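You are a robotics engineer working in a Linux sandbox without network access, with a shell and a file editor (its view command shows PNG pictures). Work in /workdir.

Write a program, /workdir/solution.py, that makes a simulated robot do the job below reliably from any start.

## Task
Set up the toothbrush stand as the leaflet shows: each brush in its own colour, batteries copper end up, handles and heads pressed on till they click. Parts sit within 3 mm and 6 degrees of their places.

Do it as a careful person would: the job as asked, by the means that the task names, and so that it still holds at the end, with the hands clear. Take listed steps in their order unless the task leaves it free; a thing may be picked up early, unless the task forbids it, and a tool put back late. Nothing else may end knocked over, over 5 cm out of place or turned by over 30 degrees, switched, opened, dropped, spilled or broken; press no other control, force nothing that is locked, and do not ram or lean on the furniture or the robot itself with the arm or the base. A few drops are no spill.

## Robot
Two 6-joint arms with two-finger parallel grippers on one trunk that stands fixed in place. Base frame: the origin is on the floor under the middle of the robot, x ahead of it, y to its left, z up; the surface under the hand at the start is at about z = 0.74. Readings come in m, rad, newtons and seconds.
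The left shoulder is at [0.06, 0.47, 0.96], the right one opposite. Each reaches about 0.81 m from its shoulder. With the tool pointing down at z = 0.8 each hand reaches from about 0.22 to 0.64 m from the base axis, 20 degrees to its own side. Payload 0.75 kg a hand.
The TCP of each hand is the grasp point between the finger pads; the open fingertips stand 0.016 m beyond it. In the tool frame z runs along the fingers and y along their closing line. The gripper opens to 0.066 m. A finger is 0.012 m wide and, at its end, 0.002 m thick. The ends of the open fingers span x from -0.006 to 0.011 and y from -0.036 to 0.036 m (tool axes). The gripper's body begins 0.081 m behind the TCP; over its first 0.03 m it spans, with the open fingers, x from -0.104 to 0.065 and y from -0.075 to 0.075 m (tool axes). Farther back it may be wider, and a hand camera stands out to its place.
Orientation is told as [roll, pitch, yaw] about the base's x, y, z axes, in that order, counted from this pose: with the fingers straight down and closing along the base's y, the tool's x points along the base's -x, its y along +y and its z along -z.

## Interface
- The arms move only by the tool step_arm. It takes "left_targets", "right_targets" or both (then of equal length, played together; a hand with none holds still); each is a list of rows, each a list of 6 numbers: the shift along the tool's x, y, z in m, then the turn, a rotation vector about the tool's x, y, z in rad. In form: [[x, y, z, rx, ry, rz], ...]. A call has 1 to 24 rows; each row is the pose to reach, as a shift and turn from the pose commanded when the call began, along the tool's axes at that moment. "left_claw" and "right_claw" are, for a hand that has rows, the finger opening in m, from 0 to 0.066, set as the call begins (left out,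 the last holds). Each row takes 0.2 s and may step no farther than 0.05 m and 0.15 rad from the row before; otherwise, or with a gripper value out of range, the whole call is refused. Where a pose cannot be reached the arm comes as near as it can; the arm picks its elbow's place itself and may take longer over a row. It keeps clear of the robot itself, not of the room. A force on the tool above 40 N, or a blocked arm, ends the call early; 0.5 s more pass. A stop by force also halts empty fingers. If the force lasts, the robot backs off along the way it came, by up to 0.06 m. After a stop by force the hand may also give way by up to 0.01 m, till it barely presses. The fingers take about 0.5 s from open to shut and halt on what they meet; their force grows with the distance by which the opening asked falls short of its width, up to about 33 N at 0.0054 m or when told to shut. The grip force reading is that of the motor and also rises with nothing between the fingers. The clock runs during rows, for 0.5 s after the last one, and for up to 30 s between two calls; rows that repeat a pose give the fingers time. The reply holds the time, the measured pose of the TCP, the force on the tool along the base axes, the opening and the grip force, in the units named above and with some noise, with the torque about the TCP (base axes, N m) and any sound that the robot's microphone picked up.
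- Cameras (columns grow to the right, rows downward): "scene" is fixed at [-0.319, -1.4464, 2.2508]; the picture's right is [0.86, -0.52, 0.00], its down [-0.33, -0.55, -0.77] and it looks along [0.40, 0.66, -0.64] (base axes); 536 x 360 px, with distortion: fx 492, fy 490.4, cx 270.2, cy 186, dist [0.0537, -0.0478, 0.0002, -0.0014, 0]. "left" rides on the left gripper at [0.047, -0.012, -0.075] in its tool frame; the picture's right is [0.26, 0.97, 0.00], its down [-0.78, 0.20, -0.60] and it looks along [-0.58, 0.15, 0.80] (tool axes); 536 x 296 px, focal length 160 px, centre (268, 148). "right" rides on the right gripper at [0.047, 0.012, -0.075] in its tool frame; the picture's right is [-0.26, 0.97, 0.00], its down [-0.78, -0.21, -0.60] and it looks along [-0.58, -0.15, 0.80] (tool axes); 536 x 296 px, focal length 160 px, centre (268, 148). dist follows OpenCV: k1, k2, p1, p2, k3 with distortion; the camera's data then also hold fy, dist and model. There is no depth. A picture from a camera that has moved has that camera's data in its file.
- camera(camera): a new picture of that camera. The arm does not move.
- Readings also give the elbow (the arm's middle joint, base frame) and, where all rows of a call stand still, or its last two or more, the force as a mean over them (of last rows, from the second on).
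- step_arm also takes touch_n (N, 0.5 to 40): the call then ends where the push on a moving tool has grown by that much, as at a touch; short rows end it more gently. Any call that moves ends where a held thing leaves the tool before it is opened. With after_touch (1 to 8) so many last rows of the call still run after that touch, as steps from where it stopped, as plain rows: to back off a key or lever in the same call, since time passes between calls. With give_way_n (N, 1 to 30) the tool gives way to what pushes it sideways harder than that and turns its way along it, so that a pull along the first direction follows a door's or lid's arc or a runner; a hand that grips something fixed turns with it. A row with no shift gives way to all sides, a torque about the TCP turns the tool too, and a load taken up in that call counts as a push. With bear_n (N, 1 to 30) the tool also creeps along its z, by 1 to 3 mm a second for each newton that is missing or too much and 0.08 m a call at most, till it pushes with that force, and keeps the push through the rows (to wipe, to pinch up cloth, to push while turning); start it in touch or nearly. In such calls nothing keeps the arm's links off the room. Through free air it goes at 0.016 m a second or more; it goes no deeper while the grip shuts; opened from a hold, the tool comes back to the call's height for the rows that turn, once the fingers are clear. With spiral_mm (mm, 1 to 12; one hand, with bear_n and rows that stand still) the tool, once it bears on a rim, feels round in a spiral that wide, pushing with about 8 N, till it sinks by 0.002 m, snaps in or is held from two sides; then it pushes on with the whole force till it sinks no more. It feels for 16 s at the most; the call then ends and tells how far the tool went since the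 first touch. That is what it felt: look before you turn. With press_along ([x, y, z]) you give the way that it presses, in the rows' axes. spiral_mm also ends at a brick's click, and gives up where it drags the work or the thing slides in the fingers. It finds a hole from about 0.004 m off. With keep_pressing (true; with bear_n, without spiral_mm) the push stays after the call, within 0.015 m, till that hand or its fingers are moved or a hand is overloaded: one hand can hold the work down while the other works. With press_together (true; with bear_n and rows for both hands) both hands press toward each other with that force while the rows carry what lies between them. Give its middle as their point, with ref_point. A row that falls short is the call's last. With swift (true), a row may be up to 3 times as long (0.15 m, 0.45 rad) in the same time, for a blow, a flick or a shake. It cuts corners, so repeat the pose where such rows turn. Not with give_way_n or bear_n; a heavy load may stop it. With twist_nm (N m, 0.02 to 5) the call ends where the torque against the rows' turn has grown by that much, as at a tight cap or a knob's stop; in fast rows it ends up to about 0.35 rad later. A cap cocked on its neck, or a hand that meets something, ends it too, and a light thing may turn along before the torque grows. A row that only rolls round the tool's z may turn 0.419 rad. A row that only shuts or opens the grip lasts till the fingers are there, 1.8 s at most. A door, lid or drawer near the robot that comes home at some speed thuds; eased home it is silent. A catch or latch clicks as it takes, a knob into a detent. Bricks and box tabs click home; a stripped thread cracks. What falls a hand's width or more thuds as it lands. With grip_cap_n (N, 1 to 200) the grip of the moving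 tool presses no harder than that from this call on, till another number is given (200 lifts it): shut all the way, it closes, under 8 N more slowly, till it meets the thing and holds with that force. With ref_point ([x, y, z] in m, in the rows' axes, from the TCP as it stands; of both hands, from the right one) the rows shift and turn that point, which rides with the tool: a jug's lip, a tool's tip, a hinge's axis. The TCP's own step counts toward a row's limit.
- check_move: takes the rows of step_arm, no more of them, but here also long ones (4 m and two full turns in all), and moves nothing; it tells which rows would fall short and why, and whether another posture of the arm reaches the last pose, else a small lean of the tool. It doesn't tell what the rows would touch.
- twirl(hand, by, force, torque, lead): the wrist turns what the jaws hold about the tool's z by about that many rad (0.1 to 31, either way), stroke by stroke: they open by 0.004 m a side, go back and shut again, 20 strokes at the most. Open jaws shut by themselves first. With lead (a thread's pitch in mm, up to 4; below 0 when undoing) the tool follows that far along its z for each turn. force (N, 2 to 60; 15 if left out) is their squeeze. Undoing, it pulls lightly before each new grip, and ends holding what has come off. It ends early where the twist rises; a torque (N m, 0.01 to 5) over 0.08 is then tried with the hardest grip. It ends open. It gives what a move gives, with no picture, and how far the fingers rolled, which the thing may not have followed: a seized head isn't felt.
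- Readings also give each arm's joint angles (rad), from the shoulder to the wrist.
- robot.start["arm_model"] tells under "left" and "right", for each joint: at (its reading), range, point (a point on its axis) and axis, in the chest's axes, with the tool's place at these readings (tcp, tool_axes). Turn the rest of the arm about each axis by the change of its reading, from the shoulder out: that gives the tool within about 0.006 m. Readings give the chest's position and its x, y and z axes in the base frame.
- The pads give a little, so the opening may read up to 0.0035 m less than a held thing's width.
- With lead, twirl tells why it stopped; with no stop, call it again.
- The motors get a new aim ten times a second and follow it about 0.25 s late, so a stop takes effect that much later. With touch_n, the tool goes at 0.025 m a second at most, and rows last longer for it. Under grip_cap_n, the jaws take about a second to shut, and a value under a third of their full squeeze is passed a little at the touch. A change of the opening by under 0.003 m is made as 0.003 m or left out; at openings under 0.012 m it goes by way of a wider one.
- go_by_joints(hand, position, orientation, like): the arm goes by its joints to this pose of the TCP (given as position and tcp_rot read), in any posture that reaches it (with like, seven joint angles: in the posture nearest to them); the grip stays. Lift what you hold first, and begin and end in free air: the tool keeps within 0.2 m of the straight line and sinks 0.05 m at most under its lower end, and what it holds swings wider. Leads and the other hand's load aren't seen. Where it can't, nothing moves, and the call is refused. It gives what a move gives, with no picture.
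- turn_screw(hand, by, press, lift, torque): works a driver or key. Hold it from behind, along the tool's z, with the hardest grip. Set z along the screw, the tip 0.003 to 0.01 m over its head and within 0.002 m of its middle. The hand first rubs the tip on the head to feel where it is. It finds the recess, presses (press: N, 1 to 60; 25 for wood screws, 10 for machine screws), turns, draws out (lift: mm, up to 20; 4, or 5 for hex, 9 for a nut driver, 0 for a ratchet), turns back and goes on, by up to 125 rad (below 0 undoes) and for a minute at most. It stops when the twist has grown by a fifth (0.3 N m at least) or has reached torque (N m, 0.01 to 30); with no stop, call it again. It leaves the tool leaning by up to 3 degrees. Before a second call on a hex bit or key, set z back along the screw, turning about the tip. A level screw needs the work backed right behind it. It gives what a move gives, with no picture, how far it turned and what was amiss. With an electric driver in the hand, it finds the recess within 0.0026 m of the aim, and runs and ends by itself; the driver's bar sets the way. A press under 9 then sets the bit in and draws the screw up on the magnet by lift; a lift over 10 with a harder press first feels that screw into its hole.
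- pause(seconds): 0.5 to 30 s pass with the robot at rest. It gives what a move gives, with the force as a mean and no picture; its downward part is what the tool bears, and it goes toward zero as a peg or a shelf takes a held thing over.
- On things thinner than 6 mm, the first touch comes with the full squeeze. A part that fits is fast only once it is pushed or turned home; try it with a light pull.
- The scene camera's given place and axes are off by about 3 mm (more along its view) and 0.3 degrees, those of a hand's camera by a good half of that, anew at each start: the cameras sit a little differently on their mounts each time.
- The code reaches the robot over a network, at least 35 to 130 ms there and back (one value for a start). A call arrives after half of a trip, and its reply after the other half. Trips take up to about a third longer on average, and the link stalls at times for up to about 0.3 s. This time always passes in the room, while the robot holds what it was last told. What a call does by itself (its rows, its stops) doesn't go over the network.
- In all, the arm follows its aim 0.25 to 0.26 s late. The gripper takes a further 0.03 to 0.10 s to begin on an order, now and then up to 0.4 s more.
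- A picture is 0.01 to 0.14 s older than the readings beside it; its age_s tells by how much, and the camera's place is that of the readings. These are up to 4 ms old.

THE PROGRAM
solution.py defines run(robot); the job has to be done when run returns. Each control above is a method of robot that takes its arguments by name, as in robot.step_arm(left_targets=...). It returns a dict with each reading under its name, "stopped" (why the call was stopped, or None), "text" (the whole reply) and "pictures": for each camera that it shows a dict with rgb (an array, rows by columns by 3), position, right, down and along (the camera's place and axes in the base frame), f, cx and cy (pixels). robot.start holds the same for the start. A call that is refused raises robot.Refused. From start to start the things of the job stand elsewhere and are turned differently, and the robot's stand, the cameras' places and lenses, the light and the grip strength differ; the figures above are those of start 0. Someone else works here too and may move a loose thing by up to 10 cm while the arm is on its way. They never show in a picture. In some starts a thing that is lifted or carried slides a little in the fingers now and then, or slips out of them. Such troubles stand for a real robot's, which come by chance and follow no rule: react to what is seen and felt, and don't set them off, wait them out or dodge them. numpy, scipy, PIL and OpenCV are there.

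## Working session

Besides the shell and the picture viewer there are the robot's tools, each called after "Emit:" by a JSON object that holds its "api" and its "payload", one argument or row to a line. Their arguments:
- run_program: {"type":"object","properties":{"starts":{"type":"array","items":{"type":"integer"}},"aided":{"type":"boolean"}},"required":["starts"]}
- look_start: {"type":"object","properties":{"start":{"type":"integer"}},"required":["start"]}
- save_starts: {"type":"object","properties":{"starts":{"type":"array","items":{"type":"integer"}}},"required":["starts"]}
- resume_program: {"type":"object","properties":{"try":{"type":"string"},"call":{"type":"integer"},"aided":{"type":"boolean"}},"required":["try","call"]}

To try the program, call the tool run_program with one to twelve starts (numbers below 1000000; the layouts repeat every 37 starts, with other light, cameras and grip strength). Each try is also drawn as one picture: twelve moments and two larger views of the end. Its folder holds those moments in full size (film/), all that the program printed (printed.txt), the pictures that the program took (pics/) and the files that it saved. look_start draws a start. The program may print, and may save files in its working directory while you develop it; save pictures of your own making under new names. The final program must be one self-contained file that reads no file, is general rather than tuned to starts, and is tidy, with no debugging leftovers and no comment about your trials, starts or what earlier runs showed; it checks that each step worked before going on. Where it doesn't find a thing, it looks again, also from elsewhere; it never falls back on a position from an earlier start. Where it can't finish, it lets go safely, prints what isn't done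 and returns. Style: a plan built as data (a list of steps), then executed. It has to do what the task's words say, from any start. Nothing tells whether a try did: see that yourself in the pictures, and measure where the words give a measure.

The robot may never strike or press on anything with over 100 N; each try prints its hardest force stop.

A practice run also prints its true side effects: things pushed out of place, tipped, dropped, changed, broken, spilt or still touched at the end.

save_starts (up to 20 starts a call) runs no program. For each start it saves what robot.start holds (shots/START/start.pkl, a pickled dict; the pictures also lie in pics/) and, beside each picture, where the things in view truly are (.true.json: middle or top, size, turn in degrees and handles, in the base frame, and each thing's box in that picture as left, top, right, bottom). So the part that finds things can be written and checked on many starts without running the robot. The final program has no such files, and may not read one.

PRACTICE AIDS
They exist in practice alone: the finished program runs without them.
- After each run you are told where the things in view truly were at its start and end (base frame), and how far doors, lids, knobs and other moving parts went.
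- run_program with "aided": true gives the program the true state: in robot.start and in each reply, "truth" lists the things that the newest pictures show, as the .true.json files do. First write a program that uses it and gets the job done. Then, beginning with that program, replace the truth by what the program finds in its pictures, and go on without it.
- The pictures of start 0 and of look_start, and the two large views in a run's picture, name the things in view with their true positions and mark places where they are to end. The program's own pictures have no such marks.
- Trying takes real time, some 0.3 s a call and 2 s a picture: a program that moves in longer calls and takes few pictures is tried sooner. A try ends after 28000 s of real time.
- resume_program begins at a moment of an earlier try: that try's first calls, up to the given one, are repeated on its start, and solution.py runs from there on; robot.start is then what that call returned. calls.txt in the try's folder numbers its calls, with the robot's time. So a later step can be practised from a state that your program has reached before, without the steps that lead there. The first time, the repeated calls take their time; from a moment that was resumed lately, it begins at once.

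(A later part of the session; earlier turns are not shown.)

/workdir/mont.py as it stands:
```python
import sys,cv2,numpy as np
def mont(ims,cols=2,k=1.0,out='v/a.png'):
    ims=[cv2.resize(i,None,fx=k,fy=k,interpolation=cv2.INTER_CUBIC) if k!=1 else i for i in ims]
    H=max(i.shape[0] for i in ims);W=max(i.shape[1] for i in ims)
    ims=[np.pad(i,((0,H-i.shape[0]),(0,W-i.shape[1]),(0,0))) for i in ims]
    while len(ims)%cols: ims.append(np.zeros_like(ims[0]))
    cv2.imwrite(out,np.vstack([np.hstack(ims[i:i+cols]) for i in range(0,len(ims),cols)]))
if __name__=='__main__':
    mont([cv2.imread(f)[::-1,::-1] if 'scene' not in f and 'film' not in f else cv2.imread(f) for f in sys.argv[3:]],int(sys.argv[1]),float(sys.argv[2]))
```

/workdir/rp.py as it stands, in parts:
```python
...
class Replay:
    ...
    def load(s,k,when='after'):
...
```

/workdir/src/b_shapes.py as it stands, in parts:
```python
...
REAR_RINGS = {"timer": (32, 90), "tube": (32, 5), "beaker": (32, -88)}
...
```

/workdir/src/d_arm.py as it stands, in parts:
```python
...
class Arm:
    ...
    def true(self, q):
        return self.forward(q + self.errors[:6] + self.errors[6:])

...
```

```bash
cd /workdir; sed -n 290,510p src/h_job.py; cat rp.py rq.py j.py n.sh
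```

```text
                start, end = stand.p + stand.R @ ring, np.array([*place, TABLE]) + spin(yaw) @ ring
                end = start + (end - start) * min(1, 0.14 / norm(end - start))
                after = slid(stand.p, stand.yaw(), ring, end)
                strokes.append((self.astray(*after) + 0.1 * abs(after[1] - yaw), ring, end, after[1]))
            if not any(self.stroke(*stroke[1:]) for stroke in sorted(strokes, key=lambda stroke: stroke[0])):
                raise Trouble("no hand can take the stand")
        raise Trouble("the stand does not come to its place")

    def stroke(self, ring, end, yaw):
        """Take the stand by a ring and bring that to a point. False if no hand can."""
        stand, best = self.stand, (np.inf,)
        others = [body for body in self.known(stand)
                  if not (body.parent and body.height <= 0.05 and norm((body.p - ring) * FLAT) < 9 * MM)]
        ends = (stand.p + stand.R @ ring, hand_points(0.046), others), (end - [0.012, 0, 0.012], PALM, [])
        for arm in self.arms.values():
            for lean in np.array([5, 15, 25, 35, 45, 58]) * DEG:
                for heading in np.arange(-90, 91, 15) * DEG:
                    cost = ((lean - 0.15) / 0.5) ** 2 + (arm.pose()[0][1] * arm.sign > 0.3)
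                    for point, points, bodies in ends:
                        cost += awkwardness(arm, *holding(point, heading, lean), points, bodies) if cost < best[0] else 0
                    best = min(best, (cost, arm, heading, lean), key=lambda choice: choice[0])
        if best[0] > 8:
            return False
        _, arm, heading, lean = best
        NOTE("stroke", best[0], arm.side, ring * 1e3, heading / DEG, lean / DEG, "expect", yaw / DEG)  #D
        self.use(arm.side)
        self.approach(arm, stand, lambda: holding(stand.p + stand.R @ ring, heading, lean), 0.046, 0.04, 2 * MM)
        arm.grip(0, grip_cap_n=200)
        p, R = holding(end, heading, lean)
        if arm.gap > 0.02:
            arm.move(p, R, 0.008, force=unit((p - arm.pose()[0]) * FLAT) * 4)
        NOTE("dragged", arm.gap, (arm.pose()[0] - p) * 1e3)  #D
        arm.grip(0.046)
        p, R = arm.pose()
        foot = (p + R @ PAD - spin(yaw) @ ring) * FLAT + UP * TABLE
        stand.put(foot, spin(yaw), spread([5, 5, 0.1], [0.05, 0.05, 15]), pivot=p)
        arm.move(p + UP * 0.08)
        if not self.sight_stand(arm):
            self.find_stand(arm)
        return True

    # ---- taking and placing

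    def approach(self, arm, body, grasp, opening, height, within=1.2 * MM):
        """Come down on a grasp from above and centre on it."""
        p, R = grasp()
        self.travel(arm, p + UP * height, R, opening)
        body.loosen(1)
        self.expect(arm, body)
        p, R = grasp()
        if norm((arm.pose()[0] - p) * FLAT) > 2.5 * MM:
            arm.move(p + UP * height * 0.9, R)
        arm.move(p + UP * 2 * MM, R, 0.012)
        for _ in range(3):
            self.expect(arm, body)
            p, R = grasp()
            miss = arm.pose()[0] - p
            NOTE("approach miss", miss @ R * 1e3)  #D
            if abs(miss @ R[:, 1]) < within and norm(miss) < 2 * within:
                break
            arm.nudge(p, [-miss] * 2)

    def seat(self, kind, place):
        """Where a part's foot belongs, and what it goes into or onto."""
        if kind in REAR_RINGS or kind == "cup":
            at = RINGS[place] if kind == "cup" else REAR_RINGS[kind]
            return self.stand.p + self.stand.R @ (np.array([*at, 0]) * MM + UP * SLAB), self.stand
        below, height = {"battery": ("cup", 3), "handle": ("cup", 33), "head": ("handle", 85.5)}[kind]
        base = self.seated[below, place]
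        p, R = base.pose()
        return p + R[:, 2] * height * MM, base

    def choose_grip(self, arm, part, place):
        """The hand's headings for taking and for placing, and its lean."""
        spec, (seat, base) = KINDS[part.kind], self.seat(part.kind, place)
        points = hand_points(spec["width"] * MM + 0.016)
        ends = ((part.p, part.yaw()), (seat + UP * spec["rims"][0] * MM / 2, self.stand.yaw()))
        headings = np.arange(-spec["veer"], spec["veer"] + 1, 15) * DEG
        others, best = self.known(part, base, self.stand), (np.inf,)
        for lean in np.arange(0, 61, 5) * DEG:
            cost, grip = ((lean / DEG - spec["lean"]) / 12) ** 2, UP * grip_height(part, lean)
            if cost < best[0]:
                here, there = (np.array([awkwardness(arm, *holding(foot + grip, yaw + heading, lean), points, others)
                                         for heading in headings]) for foot, yaw in ends)
                i, j = [np.argmin(here + there)] * 2 if spec["faced"] else (here.argmin(), there.argmin())
                best = min(best, (cost + here[i] + there[j], headings[i], headings[j], lean))
        if best[0] == np.inf:
            raise Trouble("the %s hand can't bring the %s to its place" % (arm.side, part.name))
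        NOTE("grip", part.name, np.r_[best[0], np.array(best[1:]) / DEG])  #D
        return best[1:]

    def take(self, arm, part, heading, lean):
        grip, heading = grip_height(part, lean), heading + part.yaw()
        self.approach(arm, part, lambda: holding(part.p + UP * grip, heading, lean),
                      KINDS[part.kind]["width"] * MM + 0.02, part.height - grip + 0.028)
        self.lift(arm, part, part.p + UP * grip)

    def lift(self, arm, part, point):
        """Shut the fingers on a point of the part's axis and raise it a little."""
        arm.grip(0, grip_cap_n=25 if part.kind in REAR_RINGS else 200)
        NOTE("gap", arm.gap, arm.reply[arm.side + "_grasp_force"])  #D
        if abs(arm.gap - KINDS[part.kind]["width"] * MM) > 0.008:
            part.lose()
            raise Trouble("the fingers missed the %s" % part.name)
        (p, R), axis = arm.pose(), part.R[:, 2]
        axes = turn(np.cross(axis, unit(axis - R[:, 1] * (axis @ R[:, 1])))) @ part.R
        part.put(part.p - R[:, 1] * ((point - p) @ R[:, 1]), axes, spread([1, 0.2, 1], [0.4, 2, 0.4]), arm, PAD)
        arm.held = part
        arm.imprint, part.sunk = Imprint(self.look(arm), part), -1
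        arm.move(p + UP * 0.028, step=0.01)
        part.loosen(0.7)
        arm.imprint = Imprint(self.check_hold(arm), part)

    def check_hold(self, arm):
        """Measure how the part sits in the fingers now."""
        view = View(arm, arm.picture())
        arm.imprint.follow(view, arm.held)
        self.look(arm, view)
        NOTE("held", arm.held.p * 1e3, np.arctan2(-arm.held.R[0, 2], -arm.held.R[2, 2]) / DEG, arm.held.match)  #D
        return view

    def release(self, arm, foot, sigma, parent=None):
        """Let go of a part that stands upright, and lift the fingers off it or, at a stretch, draw them back."""
        part, arm.held = arm.held, None
        arm.grip(arm.gap + 0.016)
        part.put(foot, spin(part.yaw()), sigma, parent)
        p, R = arm.pose()
        above = p * FLAT + UP * (foot[2] + part.height + 0.03)
        if norm(above - 0.2 * R[:, 2] - arm.shoulder) > 0.575:
            above = p + UP * 0.012 - np.cross(R[:, 1], UP) * 0.04
        arm.move(above, step=0.012)

    def set_down(self, arm):
        """Stand the held part on a free spot of the table."""
        part, best = arm.held, (np.inf,)
        points, others = hand_points(arm.gap + 0.016, part), self.known(part)
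        for spot in SHELVES[arm.side]:
            for yaw in np.arange(-180, 180, 15) * DEG:
                R = spin(yaw) @ part.R.T
                p = np.array([*spot, TABLE]) - R @ part.p
                cost = awkwardness(arm, p, R, points, others) + KINDS[part.kind]["faced"] * yaw ** 2
                best = min(best, (cost, np.array([*spot, TABLE]), yaw), key=lambda choice: choice[0])
        if best[0] == np.inf:
            raise Trouble("there is no room to put the %s down" % part.name)
        _, foot, yaw = best

        def tool(height):
            R = spin(yaw) @ part.R.T
            return foot + UP * height - R @ part.p, R

        self.travel(arm, *tool(0.04))
        self.check_hold(arm)
        arm.move(*tool(0.012), 0.01)
        arm.move(*tool(-0.002), 0.003, force=-UP * 2)
        self.release(arm, part.pose()[0] * FLAT + UP * TABLE, spread([2, 2, 0.3], [0.2, 0.2, 2]))

    def fit(self, kind, place):
        """Take a part, seat it, and see that it is there."""
        arm = self.use(KINDS[kind]["hand"])
        part = min((part for part in self.parts if part.kind == kind and part.colour in (None, place)
                    and part.parent is None), key=lambda part: (part.known, part.p[1]))
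        if not part.known:
            self.locate(arm, part)
        taking, placing, lean = self.choose_grip(arm, part, place)
        self.take(arm, part, taking, lean)
        Seating(self, arm, place, placing).run()
        part.sunk = -1 if KINDS[kind]["pushes"] is CLICK else (KINDS[kind]["rims"][0] + 3) * MM
        self.release(arm, self.seat(kind, place)[0], spread([0.7, 0.7, 1], [0.5, 0.5, 2]), self.stand)
        self.expect(arm, part)
        self.seated[kind, place] = part
        NOTE("placed", part.name, part.p * 1e3, part.match)  #D

    # ---- after a trouble

    def free_hands(self):
        """Put down what a hand holds, and raise the open fingers clear of things."""
        for arm in self.arms.values():
            if arm.held:
                self.set_down(arm)
            p = arm.pose()[0]
            if p[2] < TABLE + 0.13:
                arm.grip(max(arm.gap + 0.012, 0.035))
                arm.move(p * FLAT + UP * (TABLE + 0.13))

    def recover(self):
        self.free_hands()
        if not self.stand.known:
            self.find_stand(self.use(self.bench))
        if self.seated and self.astray(self.stand.p, self.stand.yaw()) > 0.045:
            self.drag(self.bench)


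PLAN = ([("calibrate", "left"), ("calibrate", "right"), ("survey", "right"), ("read_rows",), ("survey", "left"),
         ("drag", "left")]
        + [("fit", kind, None) for kind in ("beaker", "timer", "tube")]
        + [("fit", kind, colour) for kind in ("cup", "battery") for colour in reversed(RINGS)]
        + [("drag", "right")]
        + [("fit", kind, colour) for kind in ("handle", "head") for colour in RINGS]
        + [("park", "right"), ("park", "left")])
TRIES = 4


def run(robot):
    job = Job(robot)
    job = RESUMED or job  #D
    for k, (name, *details) in enumerate(PLAN):
        CHECKPOINT(job, name, *details)  #D
        for attempt in range(TRIES):
            try:
                if attempt:
                    job.recover()
                getattr(job, name)(*details)
                break
            except (Trouble, robot.Refused) as trouble:
                NOTE("TROUBLE", trouble)  #D
                print("Trouble in", name, *details, "-", trouble)
        else:
            print("Not done:", PLAN[k:])
            return
"replay tools: python3 rp.py RUN k1 k2 ... draws snapshots"
import pickle,types,glob,time,sys,os
for f in sorted(glob.glob('/workdir/src/*.py')): exec(''.join(l for l in open(f) if not l.endswith('  #D\n')))
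from mont import mont
from PIL import Image
def rundir(r): return sorted(glob.glob('/workdir/runs/%s'%r) or glob.glob('/workdir/runs/%s*'%r))[-1] if r!='.' else sorted(glob.glob('/workdir/runs/*'))[-1]
class Replay:
    def __init__(s,r):
        s.dir=rundir(r); s.L=pickle.load(open(s.dir+'/log.pkl','rb')); s.job=Job(types.SimpleNamespace(start=s.L['start']))
        s.pics=[f for f in sorted(glob.glob(s.dir+'/pics/*.png'),key=lambda f:int(os.path.basename(f).split('_')[0])) if not os.path.basename(f).startswith('000')]
    def load(s,k,when='after'):
        sn=s.L['snaps'][k]; job=s.job; st=sn.get(when,sn['before']); al=[job.stand]+job.parts+[a.camera for a in job.arms.values()]
        for a in job.arms.values(): a.q,a.errors,a.gap,a.gain=st['arms'][a.side]; a.held=None
        for b,(p,R,par,kn,m,sh) in zip(al,st['bodies']):
            b.p,b.R,b.known,b.match,b.shown=p,R,kn,m,sh; b.parent=None if par is None else job.arms[par] if isinstance(par,str) else al[par]
            if isinstance(par,str) and b.kind!='camera': job.arms[par].held=b
        for i,x in st.get('sunk',{}).items(): al[i].sunk=x
        if sn['cov'] is not None: job.belief.cov=sn['cov'].astype(float)+1e-12*np.eye(len(sn['cov']))
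        pic=dict(s.L['start']['pictures'][sn['side']]); pic['rgb']=np.array(Image.open(s.pics[sn['pic']-1-s.L['pics']]).convert('RGB'))
        return View(job.arms[sn['side']],pic)
def draw(v,bodies,k=2,crop=None):
    im=cv2.resize(v.picture['rgb'][...,::-1],None,fx=k,fy=k,interpolation=cv2.INTER_CUBIC); v.aim()
    for b,pc,X,uv,n in v.outlines(bodies):
        out,clear=v.edges(pc.colour,uv,n,2)
        for q,o,c in zip(uv,out,clear): cv2.circle(im,tuple(np.rint((q+.5)*k-.5).astype(int)),0 if k<4 else 1,(255,255,255) if k<4 else (255,255,0) if c and abs(o)<1.3 else (0,0,255) if c else (255,0,255),-1)
    im=im[::-1,::-1]
    if crop: im=im[int(crop[1]*k):int(crop[3]*k),int(crop[0]*k):int(crop[2]*k)]
    return im.copy()
if __name__=='__main__':
    R=Replay(sys.argv[1]); mode=sys.argv[2]; ims=[]
    for k in sys.argv[3:]:
        if k[0]=='c': k=[i for i,sn in enumerate(R.L['snaps']) if sn['call']<=int(k[1:])][-1]
        v=R.load(int(k)); im=draw(v,R.job.known(),*{'w':(1.25,None),'m':(2,(100,70,436,296)),'z':(4,(188,130,348,296))}[mode]); cv2.putText(im,'%s c%d'%(k,R.L['snaps'][int(k)]['call']),(3,14),0,.5,(0,255,255)); ims.append(im)
    mont(ims,3 if len(ims)>4 or len(ims)==3 else 2)
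"rq.py BATCH mode s:k ... refit and draw"
from rp import *
ims=[];Rs={}
for a in sys.argv[3:]:
    s,k=a.split(':'); R=Rs.setdefault(s,None) or Replay('%s_start%s'%(sys.argv[1],s)); Rs[s]=R
    if k[0]=='c': k=[i for i,sn in enumerate(R.L['snaps']) if sn['call']<=int(k[1:])][-1]
    v=R.load(int(k),'before' if 'F' in sys.argv[2] else 'after')
    if 'F' in sys.argv[2]: v.fit(R.job.known())
    im=draw(v,R.job.known(),*{'w':(1.25,None),'m':(2,(100,70,436,296)),'z':(4,(188,130,348,296))}[sys.argv[2][0]]); cv2.putText(im,'%s c%d'%(a,R.L['snaps'][int(k)]['call']),(3,14),0,.5,(0,255,255)); ims.append(im)
mont(ims,3 if len(ims)>4 or len(ims)==3 else 2)
"summary of runs: j.py RUN"
import pickle,glob,sys,numpy as np,re,collections
def local(T):
    S=[t for t in T if 'stand' in t['name']]
    if not S: return 'no stand'
    S=S[0]; a=np.radians(S['yaw']+90); R=np.array([[np.cos(a),np.sin(a)],[-np.sin(a),np.cos(a)]]); out=collections.defaultdict(list)
    Z=dict(timer=798.5,tube=818.5,beaker=796.5,cup=777.5,battery=785,handle=842,head=913)
    for t in T:
        k=t['name'].split()[-1]
        if k not in Z: continue
        p=R@(np.array(t['centre'][:2])-S['centre'][:2])*1e3
        G={'timer':[(32,90)],'tube':[(32,5)],'beaker':[(32,-88)]}.get(k,[(-38,y) for y in (97.5,32.5,-32.5,-97.5)])
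        d=min(np.hypot(*(p-g)) for g in G); dz=t['centre'][2]*1e3-Z[k]
        if d>60 and t['tilt']<5: continue
        out[k].append('%.1f'%d+('/%+d'%(t['yaw']-S['yaw']) if k in('tube','handle','head') else '')+('z%+.0f'%dz if abs(dz)>1.2 else '')+('t%d'%t['tilt'] if t['tilt']>1 else ''))
    return ' '.join(k+':'+','.join(v) for k,v in out.items())
for d in sorted(glob.glob('/workdir/runs/%s*'%sys.argv[1])):
    try: L=pickle.load(open(d+'/log.pkl','rb'))
    except Exception as e: print(d,e); continue
    N=L['notes']; print(d.split('/')[-1],L.get('step'),N[-1][:40],'|','NOT DONE' if 'Not done' in open(d+'/printed.txt').read() else '')
    pk=[];cur=None
    for n in N:
        w=n.split()+['','']
        if w[1]=='==': cur=[w[3][:3] if w[2]=='fit' else w[2],0]; pk.append(cur)
        if w[1] in('hover','stroke'): cur[1]+=1
    print('   tries',' '.join('%s%d'%tuple(x) for x in pk if x[1]>1),'| slips',' '.join('%s,%s@%s'%(*n.split()[-2:],n.split()[0]) for n in dict((tuple(n.split()[-2:]),n) for n in N[::-1] if n.split()[1:2]==['slip'] and np.hypot(*map(float,n.split()[-2:]))>1.9).values())[:200])
    for n in N:
        if re.search('STOP|TEXT|HEARD (?!snap)|TROUBLE|Error',n): print('   ',n[:170])
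    if 'end' in L: print('   ',local(L['end']))
#!/bin/bash
# n.sh RUN from to [grep -v pattern]
d=$(ls -d /workdir/runs/${1/./}* | tail -1); awk -v a=${2:-0} -v b=${3:-99999} '($1>=a && $1<=b) || $1 !~ /^[0-9]+$/' $d/notes.txt | cut -c1-150 | grep -Ev "${4:-zzzz}"
```

```bash
cd /workdir; ls runs | tr '\n' ' '; python3 j.py 018 | grep -E "start|timer"; python3 j.py 019 | grep -E "start|timer";  python3 j.py 020
```

```text
002_start1 004_start0 005_start9 006_start9 007_start9 008_start1 008_start13 008_start20 008_start27 008_start28 008_start8 009_start0 010_start0 011_start0 012_start0 013_start0 014_start0 015_start0 016_start0 017_start0 018_start1 018_start2 018_start3 018_start4 018_start5 018_start6 019_start0 020_start1 020_start10 020_start11 020_start12 020_start3 020_start4 020_start6 020_start7 018_start1 ('fit', 'head', 'yellow') 580 real 721.5 cpu 41.0 | NOT DONE
    timer:0.5 tube:1.2/-1 beaker:2.3 cup:0.7,0.6,0.4,0.5 battery:1.4,0.8,0.4,70.1z-38t90 handle:0.7/+0,0.6/-1 head:1.6/+2,1.5/+0
018_start2 ('use', 'left') 594 real 736.6 cpu 40.9 | 
    timer:0.6 tube:0.4/+1 beaker:1.6 cup:1.0,0.2,1.3,0.5 battery:1.0,1.4,1.3,1.5 handle:1.0/+0,0.2/+0 head:1.7/+2,2.2/+0
018_start3 ('drag', 'right') 436 real 502.9 cpu 40.5 | NOT DONE
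    timer:0.1 tube:0.9/+0 beaker:1.1 cup:0.5,0.4,0.7,1.2 battery:0.5,0.9,2.1,0.6
018_start4 ('fit', 'cup', 'green') 216 real 225.2 cpu 17.5 | NOT DONE
    timer:0.6 tube:0.4/+0 beaker:1.6
018_start5 ('fit', 'head', 'yellow') 555 real 660.7 cpu 39.0 | NOT DONE
    timer:0.8 tube:0.2/+0 beaker:1.3 cup:0.9,0.2,0.9,1.1 battery:1.4,1.3,0.3 handle:1.4/+0,0.2/+0,0.9/+0 head:1.6/+1,1.5/+1
018_start6 ('fit', 'cup', 'blue') 249 real 258.8 cpu 22.6 | NOT DONE
    timer:0.9 tube:0.6/+0 beaker:2.1 cup:1.1,1.0,1.3
/workdir/runs/019_start0 [Errno 2] No such file or directory: '/workdir/runs/019_start0/log.pkl'
020_start1 ('park', 'left') 590 real 745.1 cpu 53.7 | 
   tries drag3 drag3 han2 han2 | slips 
    244 TROUBLE the battery is not where it was
    timer:0.6 tube:1.0/+1 beaker:2.9 cup:0.3,1.2,0.4,1.1 battery:0.3,1.2,1.0 handle:0.3/-1,1.2/-1,0.4/-1 head:2.0/+0,1.8/-1
020_start10 ('park', 'left') 566 real 771.8 cpu 54.0 | 
   tries drag3 tub4 | slips 0.0,-3@285 0.5,4@138 0.0,4@131
    timer:0.9 tube:0.9/+1 beaker:1.3 cup:1.1,0.8,1.2,1.1 battery:0.9,1.3,2.0,1.1 handle:1.1/+0,0.8/-1 head:1.6/+1,1.5/+0
020_start11 ('park', 'left') 553 real 759.7 cpu 51.9 | 
   tries drag2 | slips 2.0,0@297
    105 TROUBLE the tube is not where it was
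    timer:1.3 tube:0.5/+1 beaker:2.0 cup:0.6,0.9,0.6,1.0 battery:0.5,0.9,0.8,0.9 handle:0.6/+2,0.9/+0 head:2.9/+1,3.1/+1
020_start12 ('park', 'left') 560 real 766.0 cpu 55.0 | 
   tries drag2 tub2 drag2 han2 | slips 
    232 TROUBLE the battery is not where it was
    timer:0.7 tube:1.0/-3 beaker:0.7 cup:0.3,0.6,1.3,1.5 battery:0.3,1.2,1.3,1.5 handle:0.3/+1,0.6/+1 head:2.5/+0,2.0/+1
020_start3 ('park', 'left') 562 real 806.3 cpu 55.7 | 
   tries drag3 | slips 2.0,0@418 0.0,-3@127
    531 TROUBLE the yellow head is not where it was
    timer:0.3 tube:0.5/-1 beaker:2.0 cup:0.5,0.5,1.4,0.4 battery:0.5,0.6,1.4,0.7 handle:0.5/-1,0.5/-2 head:2.8/+28,1.7/-2
020_start4 ('fit', 'battery', 'blue') 381 real 511.3 cpu 59.2 | NOT DONE
   tries drag3 | slips 
    343 TROUBLE the battery is not where it was
    357 TROUBLE the battery is not to be seen
    369 TROUBLE the battery is not to be seen
    381 TROUBLE the battery is not to be seen
    timer:0.5 tube:1.1/-1 beaker:3.2 cup:0.6,0.6,1.5,1.6 battery:1.5,0.6,1.6
020_start6 ('park', 'left') 583 real 821.0 cpu 56.2 | 
   tries drag4 bat2 han2 han2 han2 | slips 0.0,-2@306
    122 TROUBLE the tube is not where it was
    timer:0.3 tube:0.4/+1 beaker:2.4 cup:0.6,1.0,0.7,0.8 battery:0.6,1.0,1.2,0.3 handle:0.6/+0,1.0/-2 head:1.6/+0,1.3/-1
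020_start7 ('park', 'left') 602 real 844.9 cpu 59.3 | 
   tries drag3 tub3 han5 hea2 | slips 
    347 STOP stopped in row 9 (left hand): the force on the tool passed its limit at 40 N (the readings are from after the stop); the commanded pose is now the measured one
    488 TROUBLE a pose is out of the right arm's reach
    timer:1.4 tube:0.6/+1 beaker:2.7 cup:0.7,0.5,1.0,1.1 battery:1.1,0.5,0.7,1.1 handle:0.7/+2,0.5/+0 head:1.7/+30,2.0/+0
```

```bash
cd /workdir; ./n.sh 020_start3 448 485; cat mont.py; python3 rq.py 020 m 3:c458 3:c462 3:c466 7:c508 1:c470 1:c400
```

```text
448 down [1.3, 0.7, 2.7] [0.0, 0.0, 0.0]
450 push 4 [2.3, 1.3, 2.0] [-1.5, -2.4, 13.7] 
451 HEARD snap
451 push 8 [2.2, 0.8, 1.1] [2.7, 3.2, 20.2] snap
455    snap 149 poor: yellow head 0.00/59
455 expect yellow handle 0.864 0.764
455 placed yellow handle [-38.0, -97.5, 48.3] 0.864
455 == fit head blue
455 grip blue head [4.6, 0.0, 0.0, 5.0]
457    snap 150 poor: yellow head 0.00/32
457 expect blue head 0.943 0.796
460 expect blue head 0.948 0.886
460 approach miss [-1.3, 1.2, -0.9]
461 gap 0.013 22.8
464 slip 0.9641408 0.0 0
464 held [6.5, -0.0, 22.0] 5.7 0.8
467 slip 0.3897321 0.0 -1
467    snap 154 poor: yellow head 0.00/39
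467 held [6.4, -0.1, 22.2] 4.7 0.788
471 slip 0.38329914 0.0 0
471    snap 155 poor: yellow head 0.00/42
471 held [6.5, -0.0, 22.3] 5.3 0.733
471 hover [0.5, -1.2, 20.9] 0.733
472 down [-0.9, -0.2, 12.7] [0.0, 0.0, 0.0]
474 push 4 [-0.7, -1.0, 3.4] [-6.6, -18.4, 4.4] 
475 HEARD snap
475 push 8 [0.027, -0.385, -0.409] [-2.4, -8.7, 10.0] snap
479 expect blue head 0.906 0.753
479 placed blue head [-37.8, 97.9, 133.3] 0.906
479 == fit head pink
479 grip pink head [0.4, 0.0, 0.0, 5.0]
482    snap 157 poor: yellow head 0.19/93
482 expect pink head 0.948 0.717
484    snap 158 poor: yellow head 0.00/65
484 expect pink head 0.94 0.855
484 approach miss [2.4, -0.5, -1.8]
import sys,cv2,numpy as np
def mont(ims,cols=2,k=1.0,out='v/a.png'):
    ims=[cv2.resize(i,None,fx=k,fy=k,interpolation=cv2.INTER_CUBIC) if k!=1 else i for i in ims]
    H=max(i.shape[0] for i in ims);W=max(i.shape[1] for i in ims)
    ims=[np.pad(i,((0,H-i.shape[0]),(0,W-i.shape[1]),(0,0))) for i in ims]
    while len(ims)%cols: ims.append(np.zeros_like(ims[0]))
    cv2.imwrite(out,np.vstack([np.hstack(ims[i:i+cols]) for i in range(0,len(ims),cols)]))
if __name__=='__main__':
    mont([cv2.imread(f)[::-1,::-1] if 'scene' not in f and 'film' not in f else cv2.imread(f) for f in sys.argv[3:]],int(sys.argv[1]),float(sys.argv[2]))
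```

View /workdir/v/a.png

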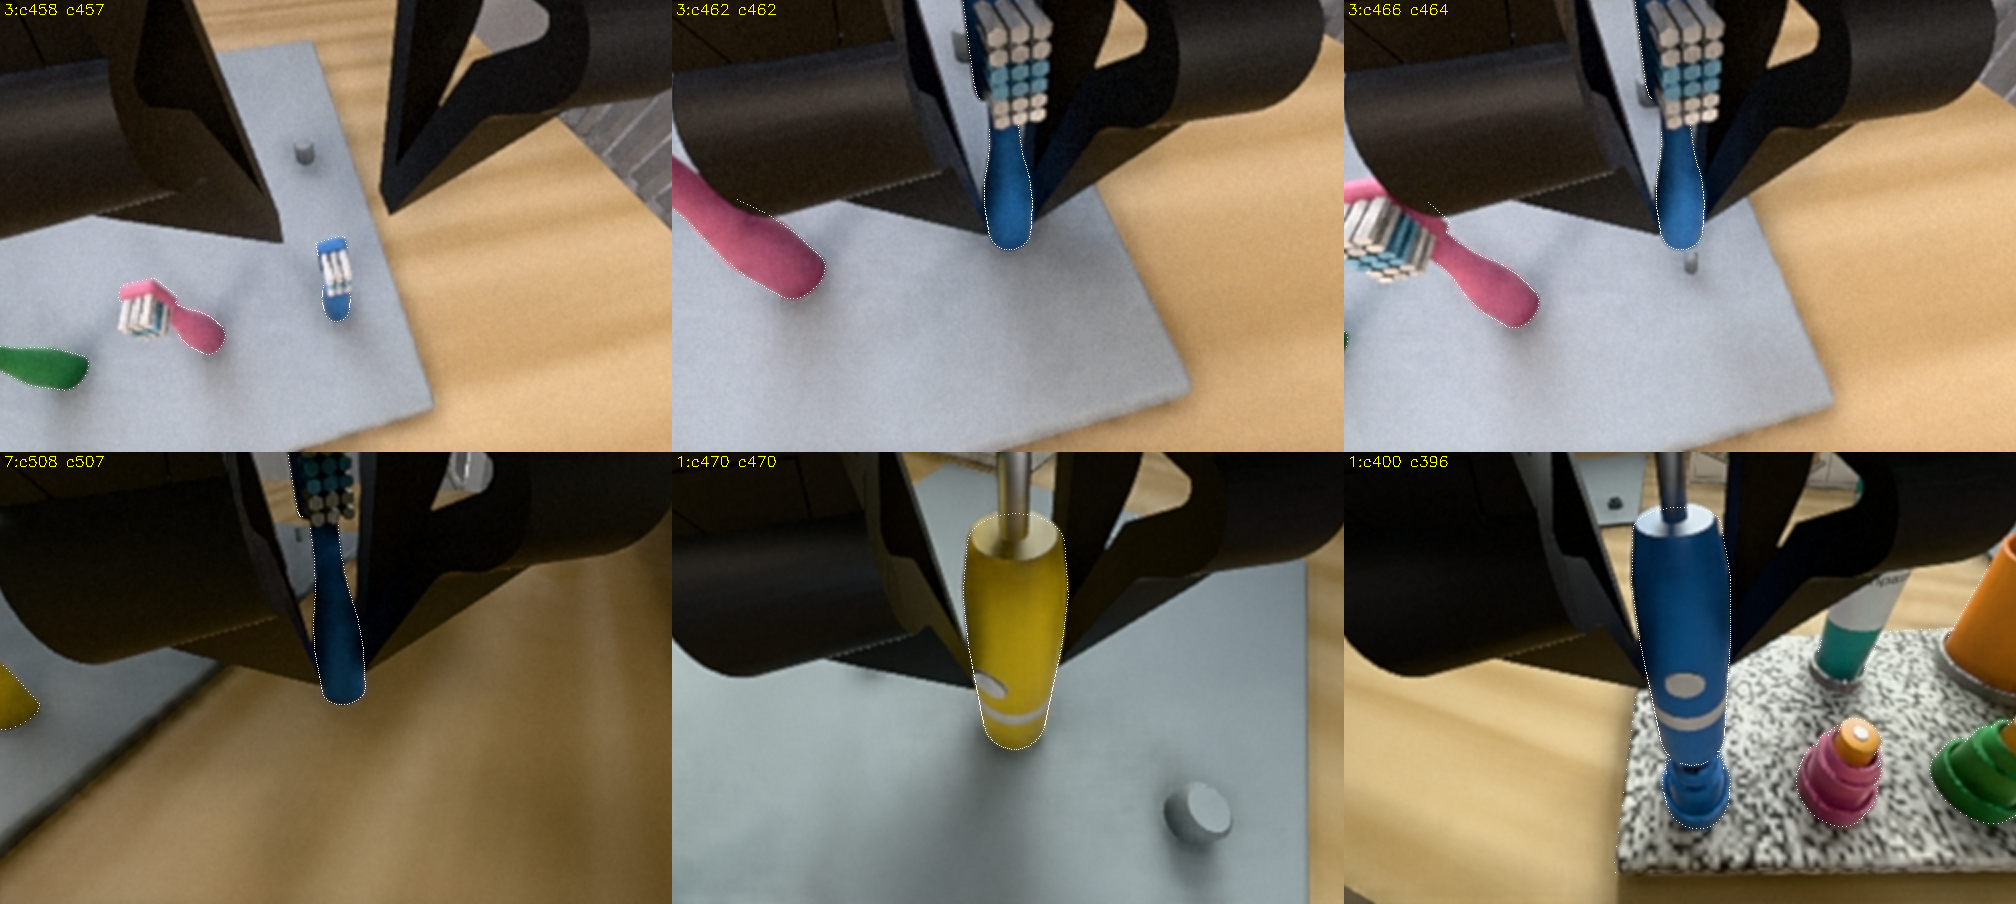

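```bash
cd /workdir; ./n.sh 020_start7 500 520; python3 rq.py 020 w 3:c464 3:c467 7:c507 7:c511; python3 - <<'E'
from rp import *
for s,c0,c1 in((3,461,472),(7,503,514)):
    R=Replay('020_start%d'%s)
    for i in range(c0,c1):
        n,k,r=R.L['calls'][i]
        if n=='step_arm':
            t=[x for x in r.get('truth',[]) if x['name'].endswith('head') and 'blue' in x['name']]
            print(s,i,r['time_s'],r['right_position'],r['right_tcp_rot'],r['right_finger_gap'],r['right_grasp_force'],r['right_contact_force'],[(x['centre'],x['yaw'],x['tilt']) for x in t])
        else:
            t=[x for x in r.get('truth',[]) if x['name'].endswith('head') and 'blue' in x['name']]; print(s,i,'cam',[(x['centre'],x['yaw'],x['tilt']) for x in t])
E
```

```text
501 expect blue head 0.851 0.814
501 approach miss [0.6, 3.9, -2.3]
503 expect blue head 0.866 0.803
503 approach miss [0.26, 0.841, -0.202]
504 gap 0.013 33.1
507 slip 0.90891564 0.0 0
507 held [9.0, -0.0, 19.7] 19.9 0.77
510 slip 0.55002636 0.0 -1
510 held [8.8, -0.1, 20.2] 19.0 0.857
514 slip 0.5421665 0.0 0
514 held [9.1, -0.0, 20.1] 19.9 0.862
514 hover [0.1, 2.4, 23.5] 0.862
515 down [2.1, 2.8, 18.7] [0.0, 0.0, 0.0]
517 slip 0.5351722 0.0 0
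517 held [9.1, -0.0, 20.2] 20.0 0.862
517 hover [2.0, 2.0, 22.2] 0.862
518 down [0.2, 1.8, 12.8] [-0.0, 0.0, 0.0]
520 push 4 [1.9, 3.1, 4.5] [2.3, 7.5, 12.2] 
3 461 cam []
3 462 753.2 [0.4329, -0.376, 0.7966] [0.031, -0.047, -0.023] 0.0129 23.5 [-2.5, -0.7, -7.3] []
3 463 cam []
3 464 759.3 [0.3271, 0.0262, 0.9366] [0.002, -0.047, 0.227] 0.0129 23.1 [-10.9, -22.3, -5.0] []
3 465 761.3 [0.2733, 0.062, 0.9445] [-0.002, -0.056, 0.249] 0.0129 23.2 [-9.2, -25.5, -6.0] []
3 466 cam []
3 467 763.6 [0.2614, 0.0591, 0.9248] [0.0, -0.018, 0.276] 0.0129 23.0 [10.0, 28.1, 2.5] []
3 468 764.8 [0.2612, 0.0583, 0.92] [0.002, -0.019, 0.272] 0.0129 23.2 [8.6, 24.1, 1.8] []
3 469 766.6 [0.2618, 0.0576, 0.9144] [-0.004, -0.017, 0.272] 0.0129 23.2 [-9.5, -23.8, -5.0] []
3 470 cam []
3 471 770.3 [0.2609, 0.0582, 0.9062] [0.0, -0.012, 0.272] 0.0129 22.8 [-5.1, -11.9, 2.1] []
7 503 800.5 [0.3205, -0.237, 0.7661] [-0.033, -0.407, -0.683] 0.0129 33.1 [-1.8, -2.7, -0.6] []
7 504 cam []
7 505 802.0 [0.3194, -0.2383, 0.7948] [-0.043, -0.408, -0.679] 0.0129 32.9 [1.6, -0.2, -7.8] []
7 506 cam []
7 507 808.2 [0.3089, 0.037, 0.9529] [-0.073, -0.401, 0.122] 0.0129 33.1 [-5.9, -19.8, -4.5] []
7 508 810.4 [0.2818, 0.083, 0.9495] [-0.082, -0.403, 0.316] 0.0129 33.2 [-5.2, -24.6, -5.1] []
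7 509 cam []
7 510 812.2 [0.2713, 0.0801, 0.9308] [-0.074, -0.377, 0.319] 0.0129 33.1 [6.5, 26.8, 2.1] []
7 511 813.4 [0.2712, 0.082, 0.9233] [-0.068, -0.377, 0.316] 0.0129 33.0 [-1.4, -7.0, 0.3] []
7 512 815.0 [0.271, 0.0845, 0.9223] [-0.054, -0.382, 0.312] 0.0129 33.3 [-3.0, -14.3, -0.2] []
7 513 cam []
```

View /workdir/v/a.png

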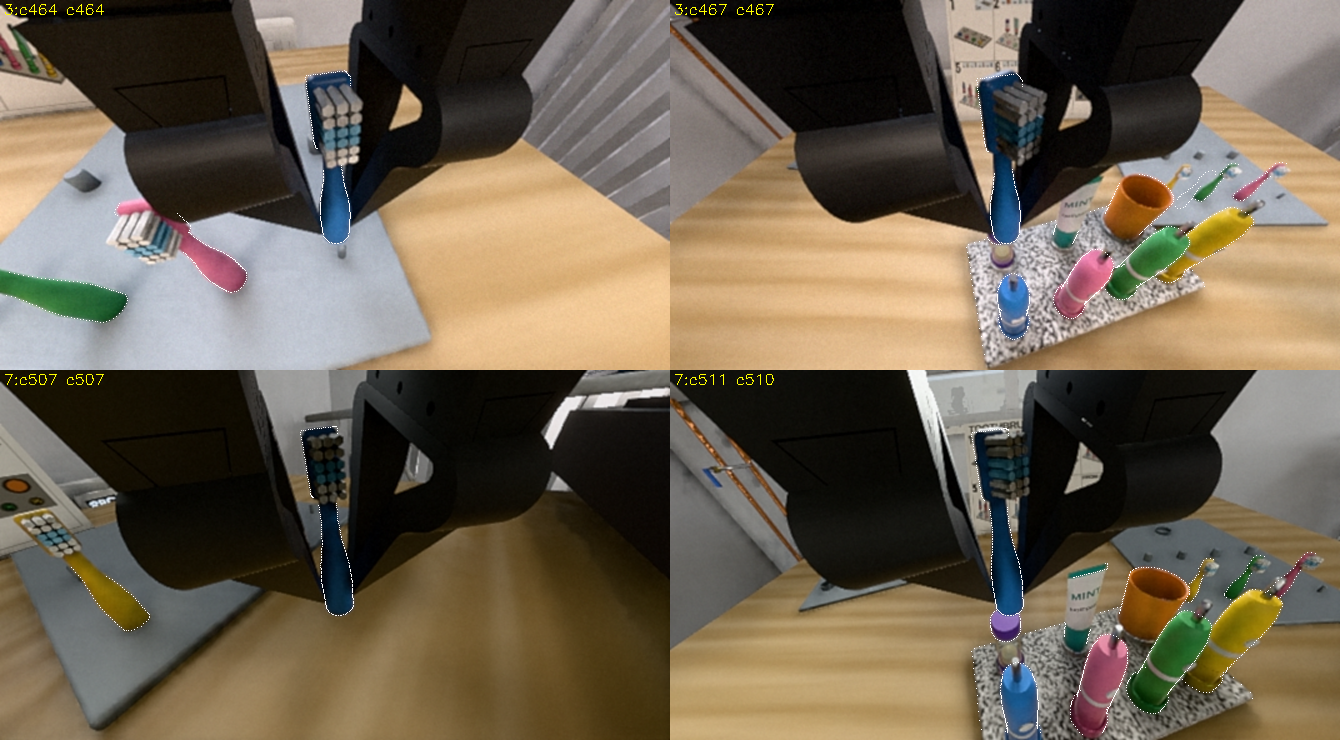

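```bash
cd /workdir; cat > k2.py <<'E'
"k2.py BATCH kind : true offset of a rear part in the stand frame along the run"
from rp import *
def rel(T,kind):
    S=[t for t in T if 'stand' in t['name']]; B=[t for t in T if t['name'].endswith(kind)]
    if not S or not B: return None
    S=S[0]; a=np.radians(S['yaw']+90); R=np.array([[np.cos(a),np.sin(a)],[-np.sin(a),np.cos(a)]])
    return np.r_[R@(np.array(B[0]['centre'][:2])-S['centre'][:2])*1e3-REAR_RINGS[kind],B[0]['centre'][2]*1e3,B[0]['tilt']].round(1)
kind=sys.argv[2]
for d in sorted(glob.glob('/workdir/runs/%s*'%sys.argv[1])):
    try: L=pickle.load(open(d+'/log.pkl','rb'))
    except: continue
    N=L['notes']; i=[k for k,n in enumerate(N) if '== fit '+kind in n][0]; j=[k for k,n in enumerate(N) if k>i and '==' in n][0]
    print(d[-8:],' | '.join(n for n in N[i:j] if n.split()[1] in('grip','hover','down','push','placed')))
    c0=int([n for n in N[i:j] if n.split()[1]=='hover'][-1].split()[0]); c1=int(N[j].split()[0]); last=None; out=[]
    for c in range(c0-1,c1+1):
        r=rel(L['calls'][c][2].get('truth',[]),kind)
        if r is not None and (last is None or abs(r-last).max()>0.3): out.append('%d:%s'%(c,r.tolist())); last=r
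    print('    ',*out,'END',rel(L.get('end',[]),kind))
E
python3 k2.py 020 beaker; python3 k2.py 018 beaker | grep END
```

```text
0_start1 63 grip beaker [2.4, 0.0, -30.0, 30.0] | 82 hover [-0.7, -0.6, 13.4] 0.591 | 83 down [0.131, -0.34, 0.67] [0.0, 0.0, 0.0] | 85 push 3 [-0.188, -0.462, -0.516] [-1.5, -2.8, 7.9]  | 89 placed beaker [31.6, -88.4, 15.2] 0.759
     81:[-1.6, 0.0, 810.0, 1.0] 82:[-1.6, 0.0, 798.0, 1.0] 83:[-1.6, -1.0, 797.0, 1.0] 84:[-1.6, 0.0, 797.0, 0.0] 86:[-1.6, -1.0, 796.0, 0.0] END [-2.90e+00 -3.00e-01  7.96e+02  0.00e+00]
_start10 59 grip beaker [5.3, 0.0, -15.0, 35.0] | 78 hover [0.5, 0.0, 12.1] 0.659 | 79 down [0.267, -0.86, 0.44] [0.0, 0.0, 0.0] | 81 push 3 [-0.083, -0.71, -0.26] [4.3, -12.6, -0.5]  | 85 placed beaker [31.5, -88.6, 14.9] 0.942
     77:[-0.4, -0.0, 809.0, 1.0] 78:[-0.5, -1.0, 798.0, 1.0] 79:[-1.5, -0.9, 797.0, 1.0] 80:[-0.4, -0.0, 797.0, 1.0] 81:[-0.5, -1.0, 797.0, 2.0] 82:[-2.5, -0.7, 796.0, 0.0] END [-1.30e+00  2.00e-01  7.96e+02  0.00e+00]
_start11 49 grip beaker [4.0, 0.0, -15.0, 35.0] | 67 hover [1.1, 1.0, 10.9] 0.607 | 68 down [0.278, -0.293, 0.711] [0.0, 0.0, 0.0] | 70 push 3 [-1.0, -0.6, -0.0] [-1.6, 0.1, 7.3]  | 74 placed beaker [31.6, -88.3, 14.9] 0.967
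     66:[0.5, 0.8, 808.0, 1.0] 67:[0.4, -0.2, 798.0, 3.0] 68:[0.4, -1.2, 798.0, 3.0] 69:[-0.6, -1.1, 797.0, 1.0] 71:[-0.6, -0.1, 796.0, 0.0] END [-2.00e+00  3.00e-01  7.96e+02  0.00e+00]
_start12 51 grip beaker [1.7, 0.0, -30.0, 30.0] | 70 hover [-0.1, -0.1, 11.6] 0.702 | 71 down [-0.586, -0.286, 0.542] [0.0, 0.0, 0.0] | 73 push 3 [-0.224, -0.61, 0.301] [-0.7, 0.2, 8.6]  | 77 placed beaker [31.6, -88.5, 15.1] 0.901
     69:[-1.6, -1.0, 808.0, 1.0] 70:[-1.6, -1.0, 797.0, 2.0] 73:[-1.6, -1.0, 797.0, 1.0] 74:[-1.6, -1.0, 796.0, 0.0] END [-7.00e-01 -1.00e-01  7.96e+02  0.00e+00]
0_start3 60 grip beaker [6.9, 0.0, -15.0, 35.0] | 81 hover [1.7, 0.4, 10.0] 0.578 | 82 down [1.1, -0.1, -0.4] [0.0, 0.0, 0.0] | 84 push 3 [0.528, 0.178, -0.92] [1.4, -1.5, -4.0]  | 88 placed beaker [31.4, -88.0, 14.7] 0.857
     80:[-0.9, 1.3, 808.0, 0.0] 81:[-1.0, 0.3, 797.0, 1.0] 82:[-1.0, 0.3, 798.0, 1.0] 83:[-1.0, 0.3, 797.0, 0.0] 85:[-1.0, 0.3, 796.0, 0.0] END [-2.00e+00  3.00e-01  7.96e+02  0.00e+00]
0_start4 61 grip beaker [7.0, 0.0, -30.0, 35.0] | 82 hover [-0.1, 0.9, 11.1] 0.776 | 83 down [0.238, -0.392, -0.744] [0.0, 0.0, 0.0] | 85 push 3 [-0.9, 0.2, -1.1] [2.8, -4.8, -4.3]  | 89 placed beaker [31.6, -88.0, 15.0] 0.805
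     81:[-2.9, 1.9, 810.0, 1.0] 82:[-2.1, 0.7, 798.0, 1.0] 83:[-3.1, 0.9, 797.0, 1.0] 84:[-3.1, 0.9, 798.0, 0.0] 85:[-3.1, 0.9, 798.0, 1.0] 86:[-3.1, 0.9, 796.0, 0.0] END [ -3.1   0.9 796.    0. ]
0_start6 69 grip beaker [2.0, 0.0, -30.0, 30.0] | 85 hover [-1.1, 1.7, 10.0] 0.724 | 86 down [-0.22, -0.409, 0.706] [0.0, 0.0, 0.0] | 88 push 3 [-1.2, -0.3, -0.6] [-5.0, 11.8, 6.4]  | 92 placed beaker [31.7, -88.2, 15.2] 0.982
     84:[-1.2, 1.1, 807.0, 1.0] 85:[-0.4, -0.0, 798.0, 1.0] 86:[-0.5, -1.0, 797.0, 1.0] 87:[-1.4, 0.1, 796.0, 0.0] 88:[-1.4, 0.1, 797.0, 0.0] 89:[-1.4, 0.1, 796.0, 0.0] END [-2.40e+00  2.00e-01  7.96e+02  0.00e+00]
0_start7 61 grip beaker [1.8, 15.0, -30.0, 30.0] | 81 hover [-0.7, -0.8, 10.1] 0.641 | 82 down [-0.201, -0.074, 0.011] [0.0, 0.0, 0.0] | 84 push 3 [-0.505, -0.191, -0.072] [2.0, -6.8, 3.9]  | 88 placed beaker [31.5, -88.3, 15.2] 0.986
     80:[-1.0, -0.2, 807.0, 1.0] 81:[-0.8, 0.8, 797.0, 1.0] 84:[-1.0, -0.2, 797.0, 1.0] 85:[-2.0, -0.0, 796.0, 0.0] END [-2.70e+00  4.00e-01  7.96e+02  0.00e+00]
     79:[-1.1, -1.1, 810.0, 0.0] 80:[-1.1, -0.1, 797.0, 1.0] 82:[-2.1, -1.1, 797.0, 1.0] 83:[-2.1, -0.1, 797.0, 0.0] 86:[-2.1, -0.1, 796.0, 0.0] END [-2.20e+00 -5.00e-01  7.96e+02  0.00e+00]
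     76:[-1.4, 0.1, 811.0, 0.0] 77:[-2.4, 0.3, 797.0, 1.0] 83:[-1.5, -0.9, 796.0, 0.0] END [-1.60e+00  3.00e-01  7.96e+02  0.00e+00]
     76:[0.1, 1.2, 809.0, 1.0] 77:[-1.9, 1.4, 797.0, 0.0] 79:[-2.0, 0.4, 797.0, 0.0] 83:[-2.0, 0.4, 796.0, 0.0] END [-1.10e+00 -2.00e-01  7.96e+02  0.00e+00]
     79:[-0.7, 1.8, 806.0, 1.0] 80:[-0.1, -1.3, 798.0, 3.0] 83:[0.9, -1.4, 797.0, 3.0] 84:[0.9, -1.4, 798.0, 3.0] 86:[-1.1, -1.2, 796.0, 0.0] END [ -1.1  -1.2 796.    0. ]
     74:[-0.0, 0.2, 811.0, 0.0] 75:[-1.0, 0.3, 799.0, 0.0] 77:[-1.0, 0.3, 798.0, 0.0] 78:[-1.9, 1.4, 797.0, 0.0] 79:[-0.9, 1.3, 797.0, 0.0] 81:[-1.0, 0.3, 796.0, 0.0] END [-1.30e+00  2.00e-01  7.96e+02  0.00e+00]
     85:[-0.8, 0.8, 810.0, 0.0] 86:[-1.8, 1.0, 798.0, 1.0] 88:[-1.8, 1.0, 797.0, 1.0] 90:[-2.0, -0.0, 797.0, 1.0] 92:[-1.8, 1.0, 796.0, 0.0] END [ -1.8   1.  796.    0. ]
```

```bash
cd /workdir; python3 k2.py 020 timer | grep -o "END.*" | tr '\n' ' '; echo; python3 k2.py 020 tube | grep -o "END.*"| tr '\n' ' '; echo; ls shots | head -50 | tr '\n' ' '; python3 - <<'E'
import json,glob
f=sorted(glob.glob('/workdir/shots/0/pics/*scene*.true.json'))[0]
d=json.load(open(f))
for t in (d if isinstance(d,list) else d.get('things',d)):
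    if any(w in str(t) for w in('stand','beaker','place')): print(str(t)[:600])
E
python3 rq.py 020 m 4:c82 1:c82 4:c89 3:c81 12:c70 6:c92
```

```text
END [ 2.00e-01 -6.00e-01  7.98e+02  0.00e+00] END [8.00e-01 3.00e-01 7.98e+02 0.00e+00] END [-3.00e-01 -1.30e+00  7.98e+02  0.00e+00] END [-7.00e-01 -0.00e+00  7.98e+02  0.00e+00] END [-0.00e+00 -3.00e-01  7.98e+02  0.00e+00] END [-3.00e-01 -4.00e-01  7.98e+02  0.00e+00] END [-3.00e-01  0.00e+00  7.98e+02  0.00e+00] END [ 1.30e+00 -6.00e-01  7.98e+02  0.00e+00] 
END [-7.00e-01  6.00e-01  8.18e+02  0.00e+00] END [1.00e-01 9.00e-01 8.18e+02 0.00e+00] END [-3.00e-01  5.00e-01  8.18e+02  0.00e+00] END [6.00e-01 8.00e-01 8.18e+02 0.00e+00] END [-3.00e-01  5.00e-01  8.18e+02  0.00e+00] END [-6.00e-01 -9.00e-01  8.18e+02  0.00e+00] END [3.00e-01 4.00e-01 8.18e+02 0.00e+00] END [-6.00e-01  1.00e-01  8.18e+02  0.00e+00] 
0 1 10 11 12 13 14 15 16 17 18 19 2 20 21 22 23 24 25 26 27 28 29 3 30 31 32 33 34 35 36 4 5 6 7 8 9 {'name': 'toothbrush stand', 'centre': [0.559, 0.062, 0.755], 'size': [0.27, 0.136, 0.031], 'yaw': -107.0, 'tilt': 0, 'foot_top_z': [0.74, 0.771], 'box': [247, 174, 287, 218]}
{'name': 'rinsing beaker', 'centre': [0.732, 0.428, 0.788], 'size': [0.056, 0.056, 0.081], 'yaw': -92.0, 'tilt': 0, 'foot_top_z': [0.748, 0.829], 'box': [252, 130, 263, 148]}
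```

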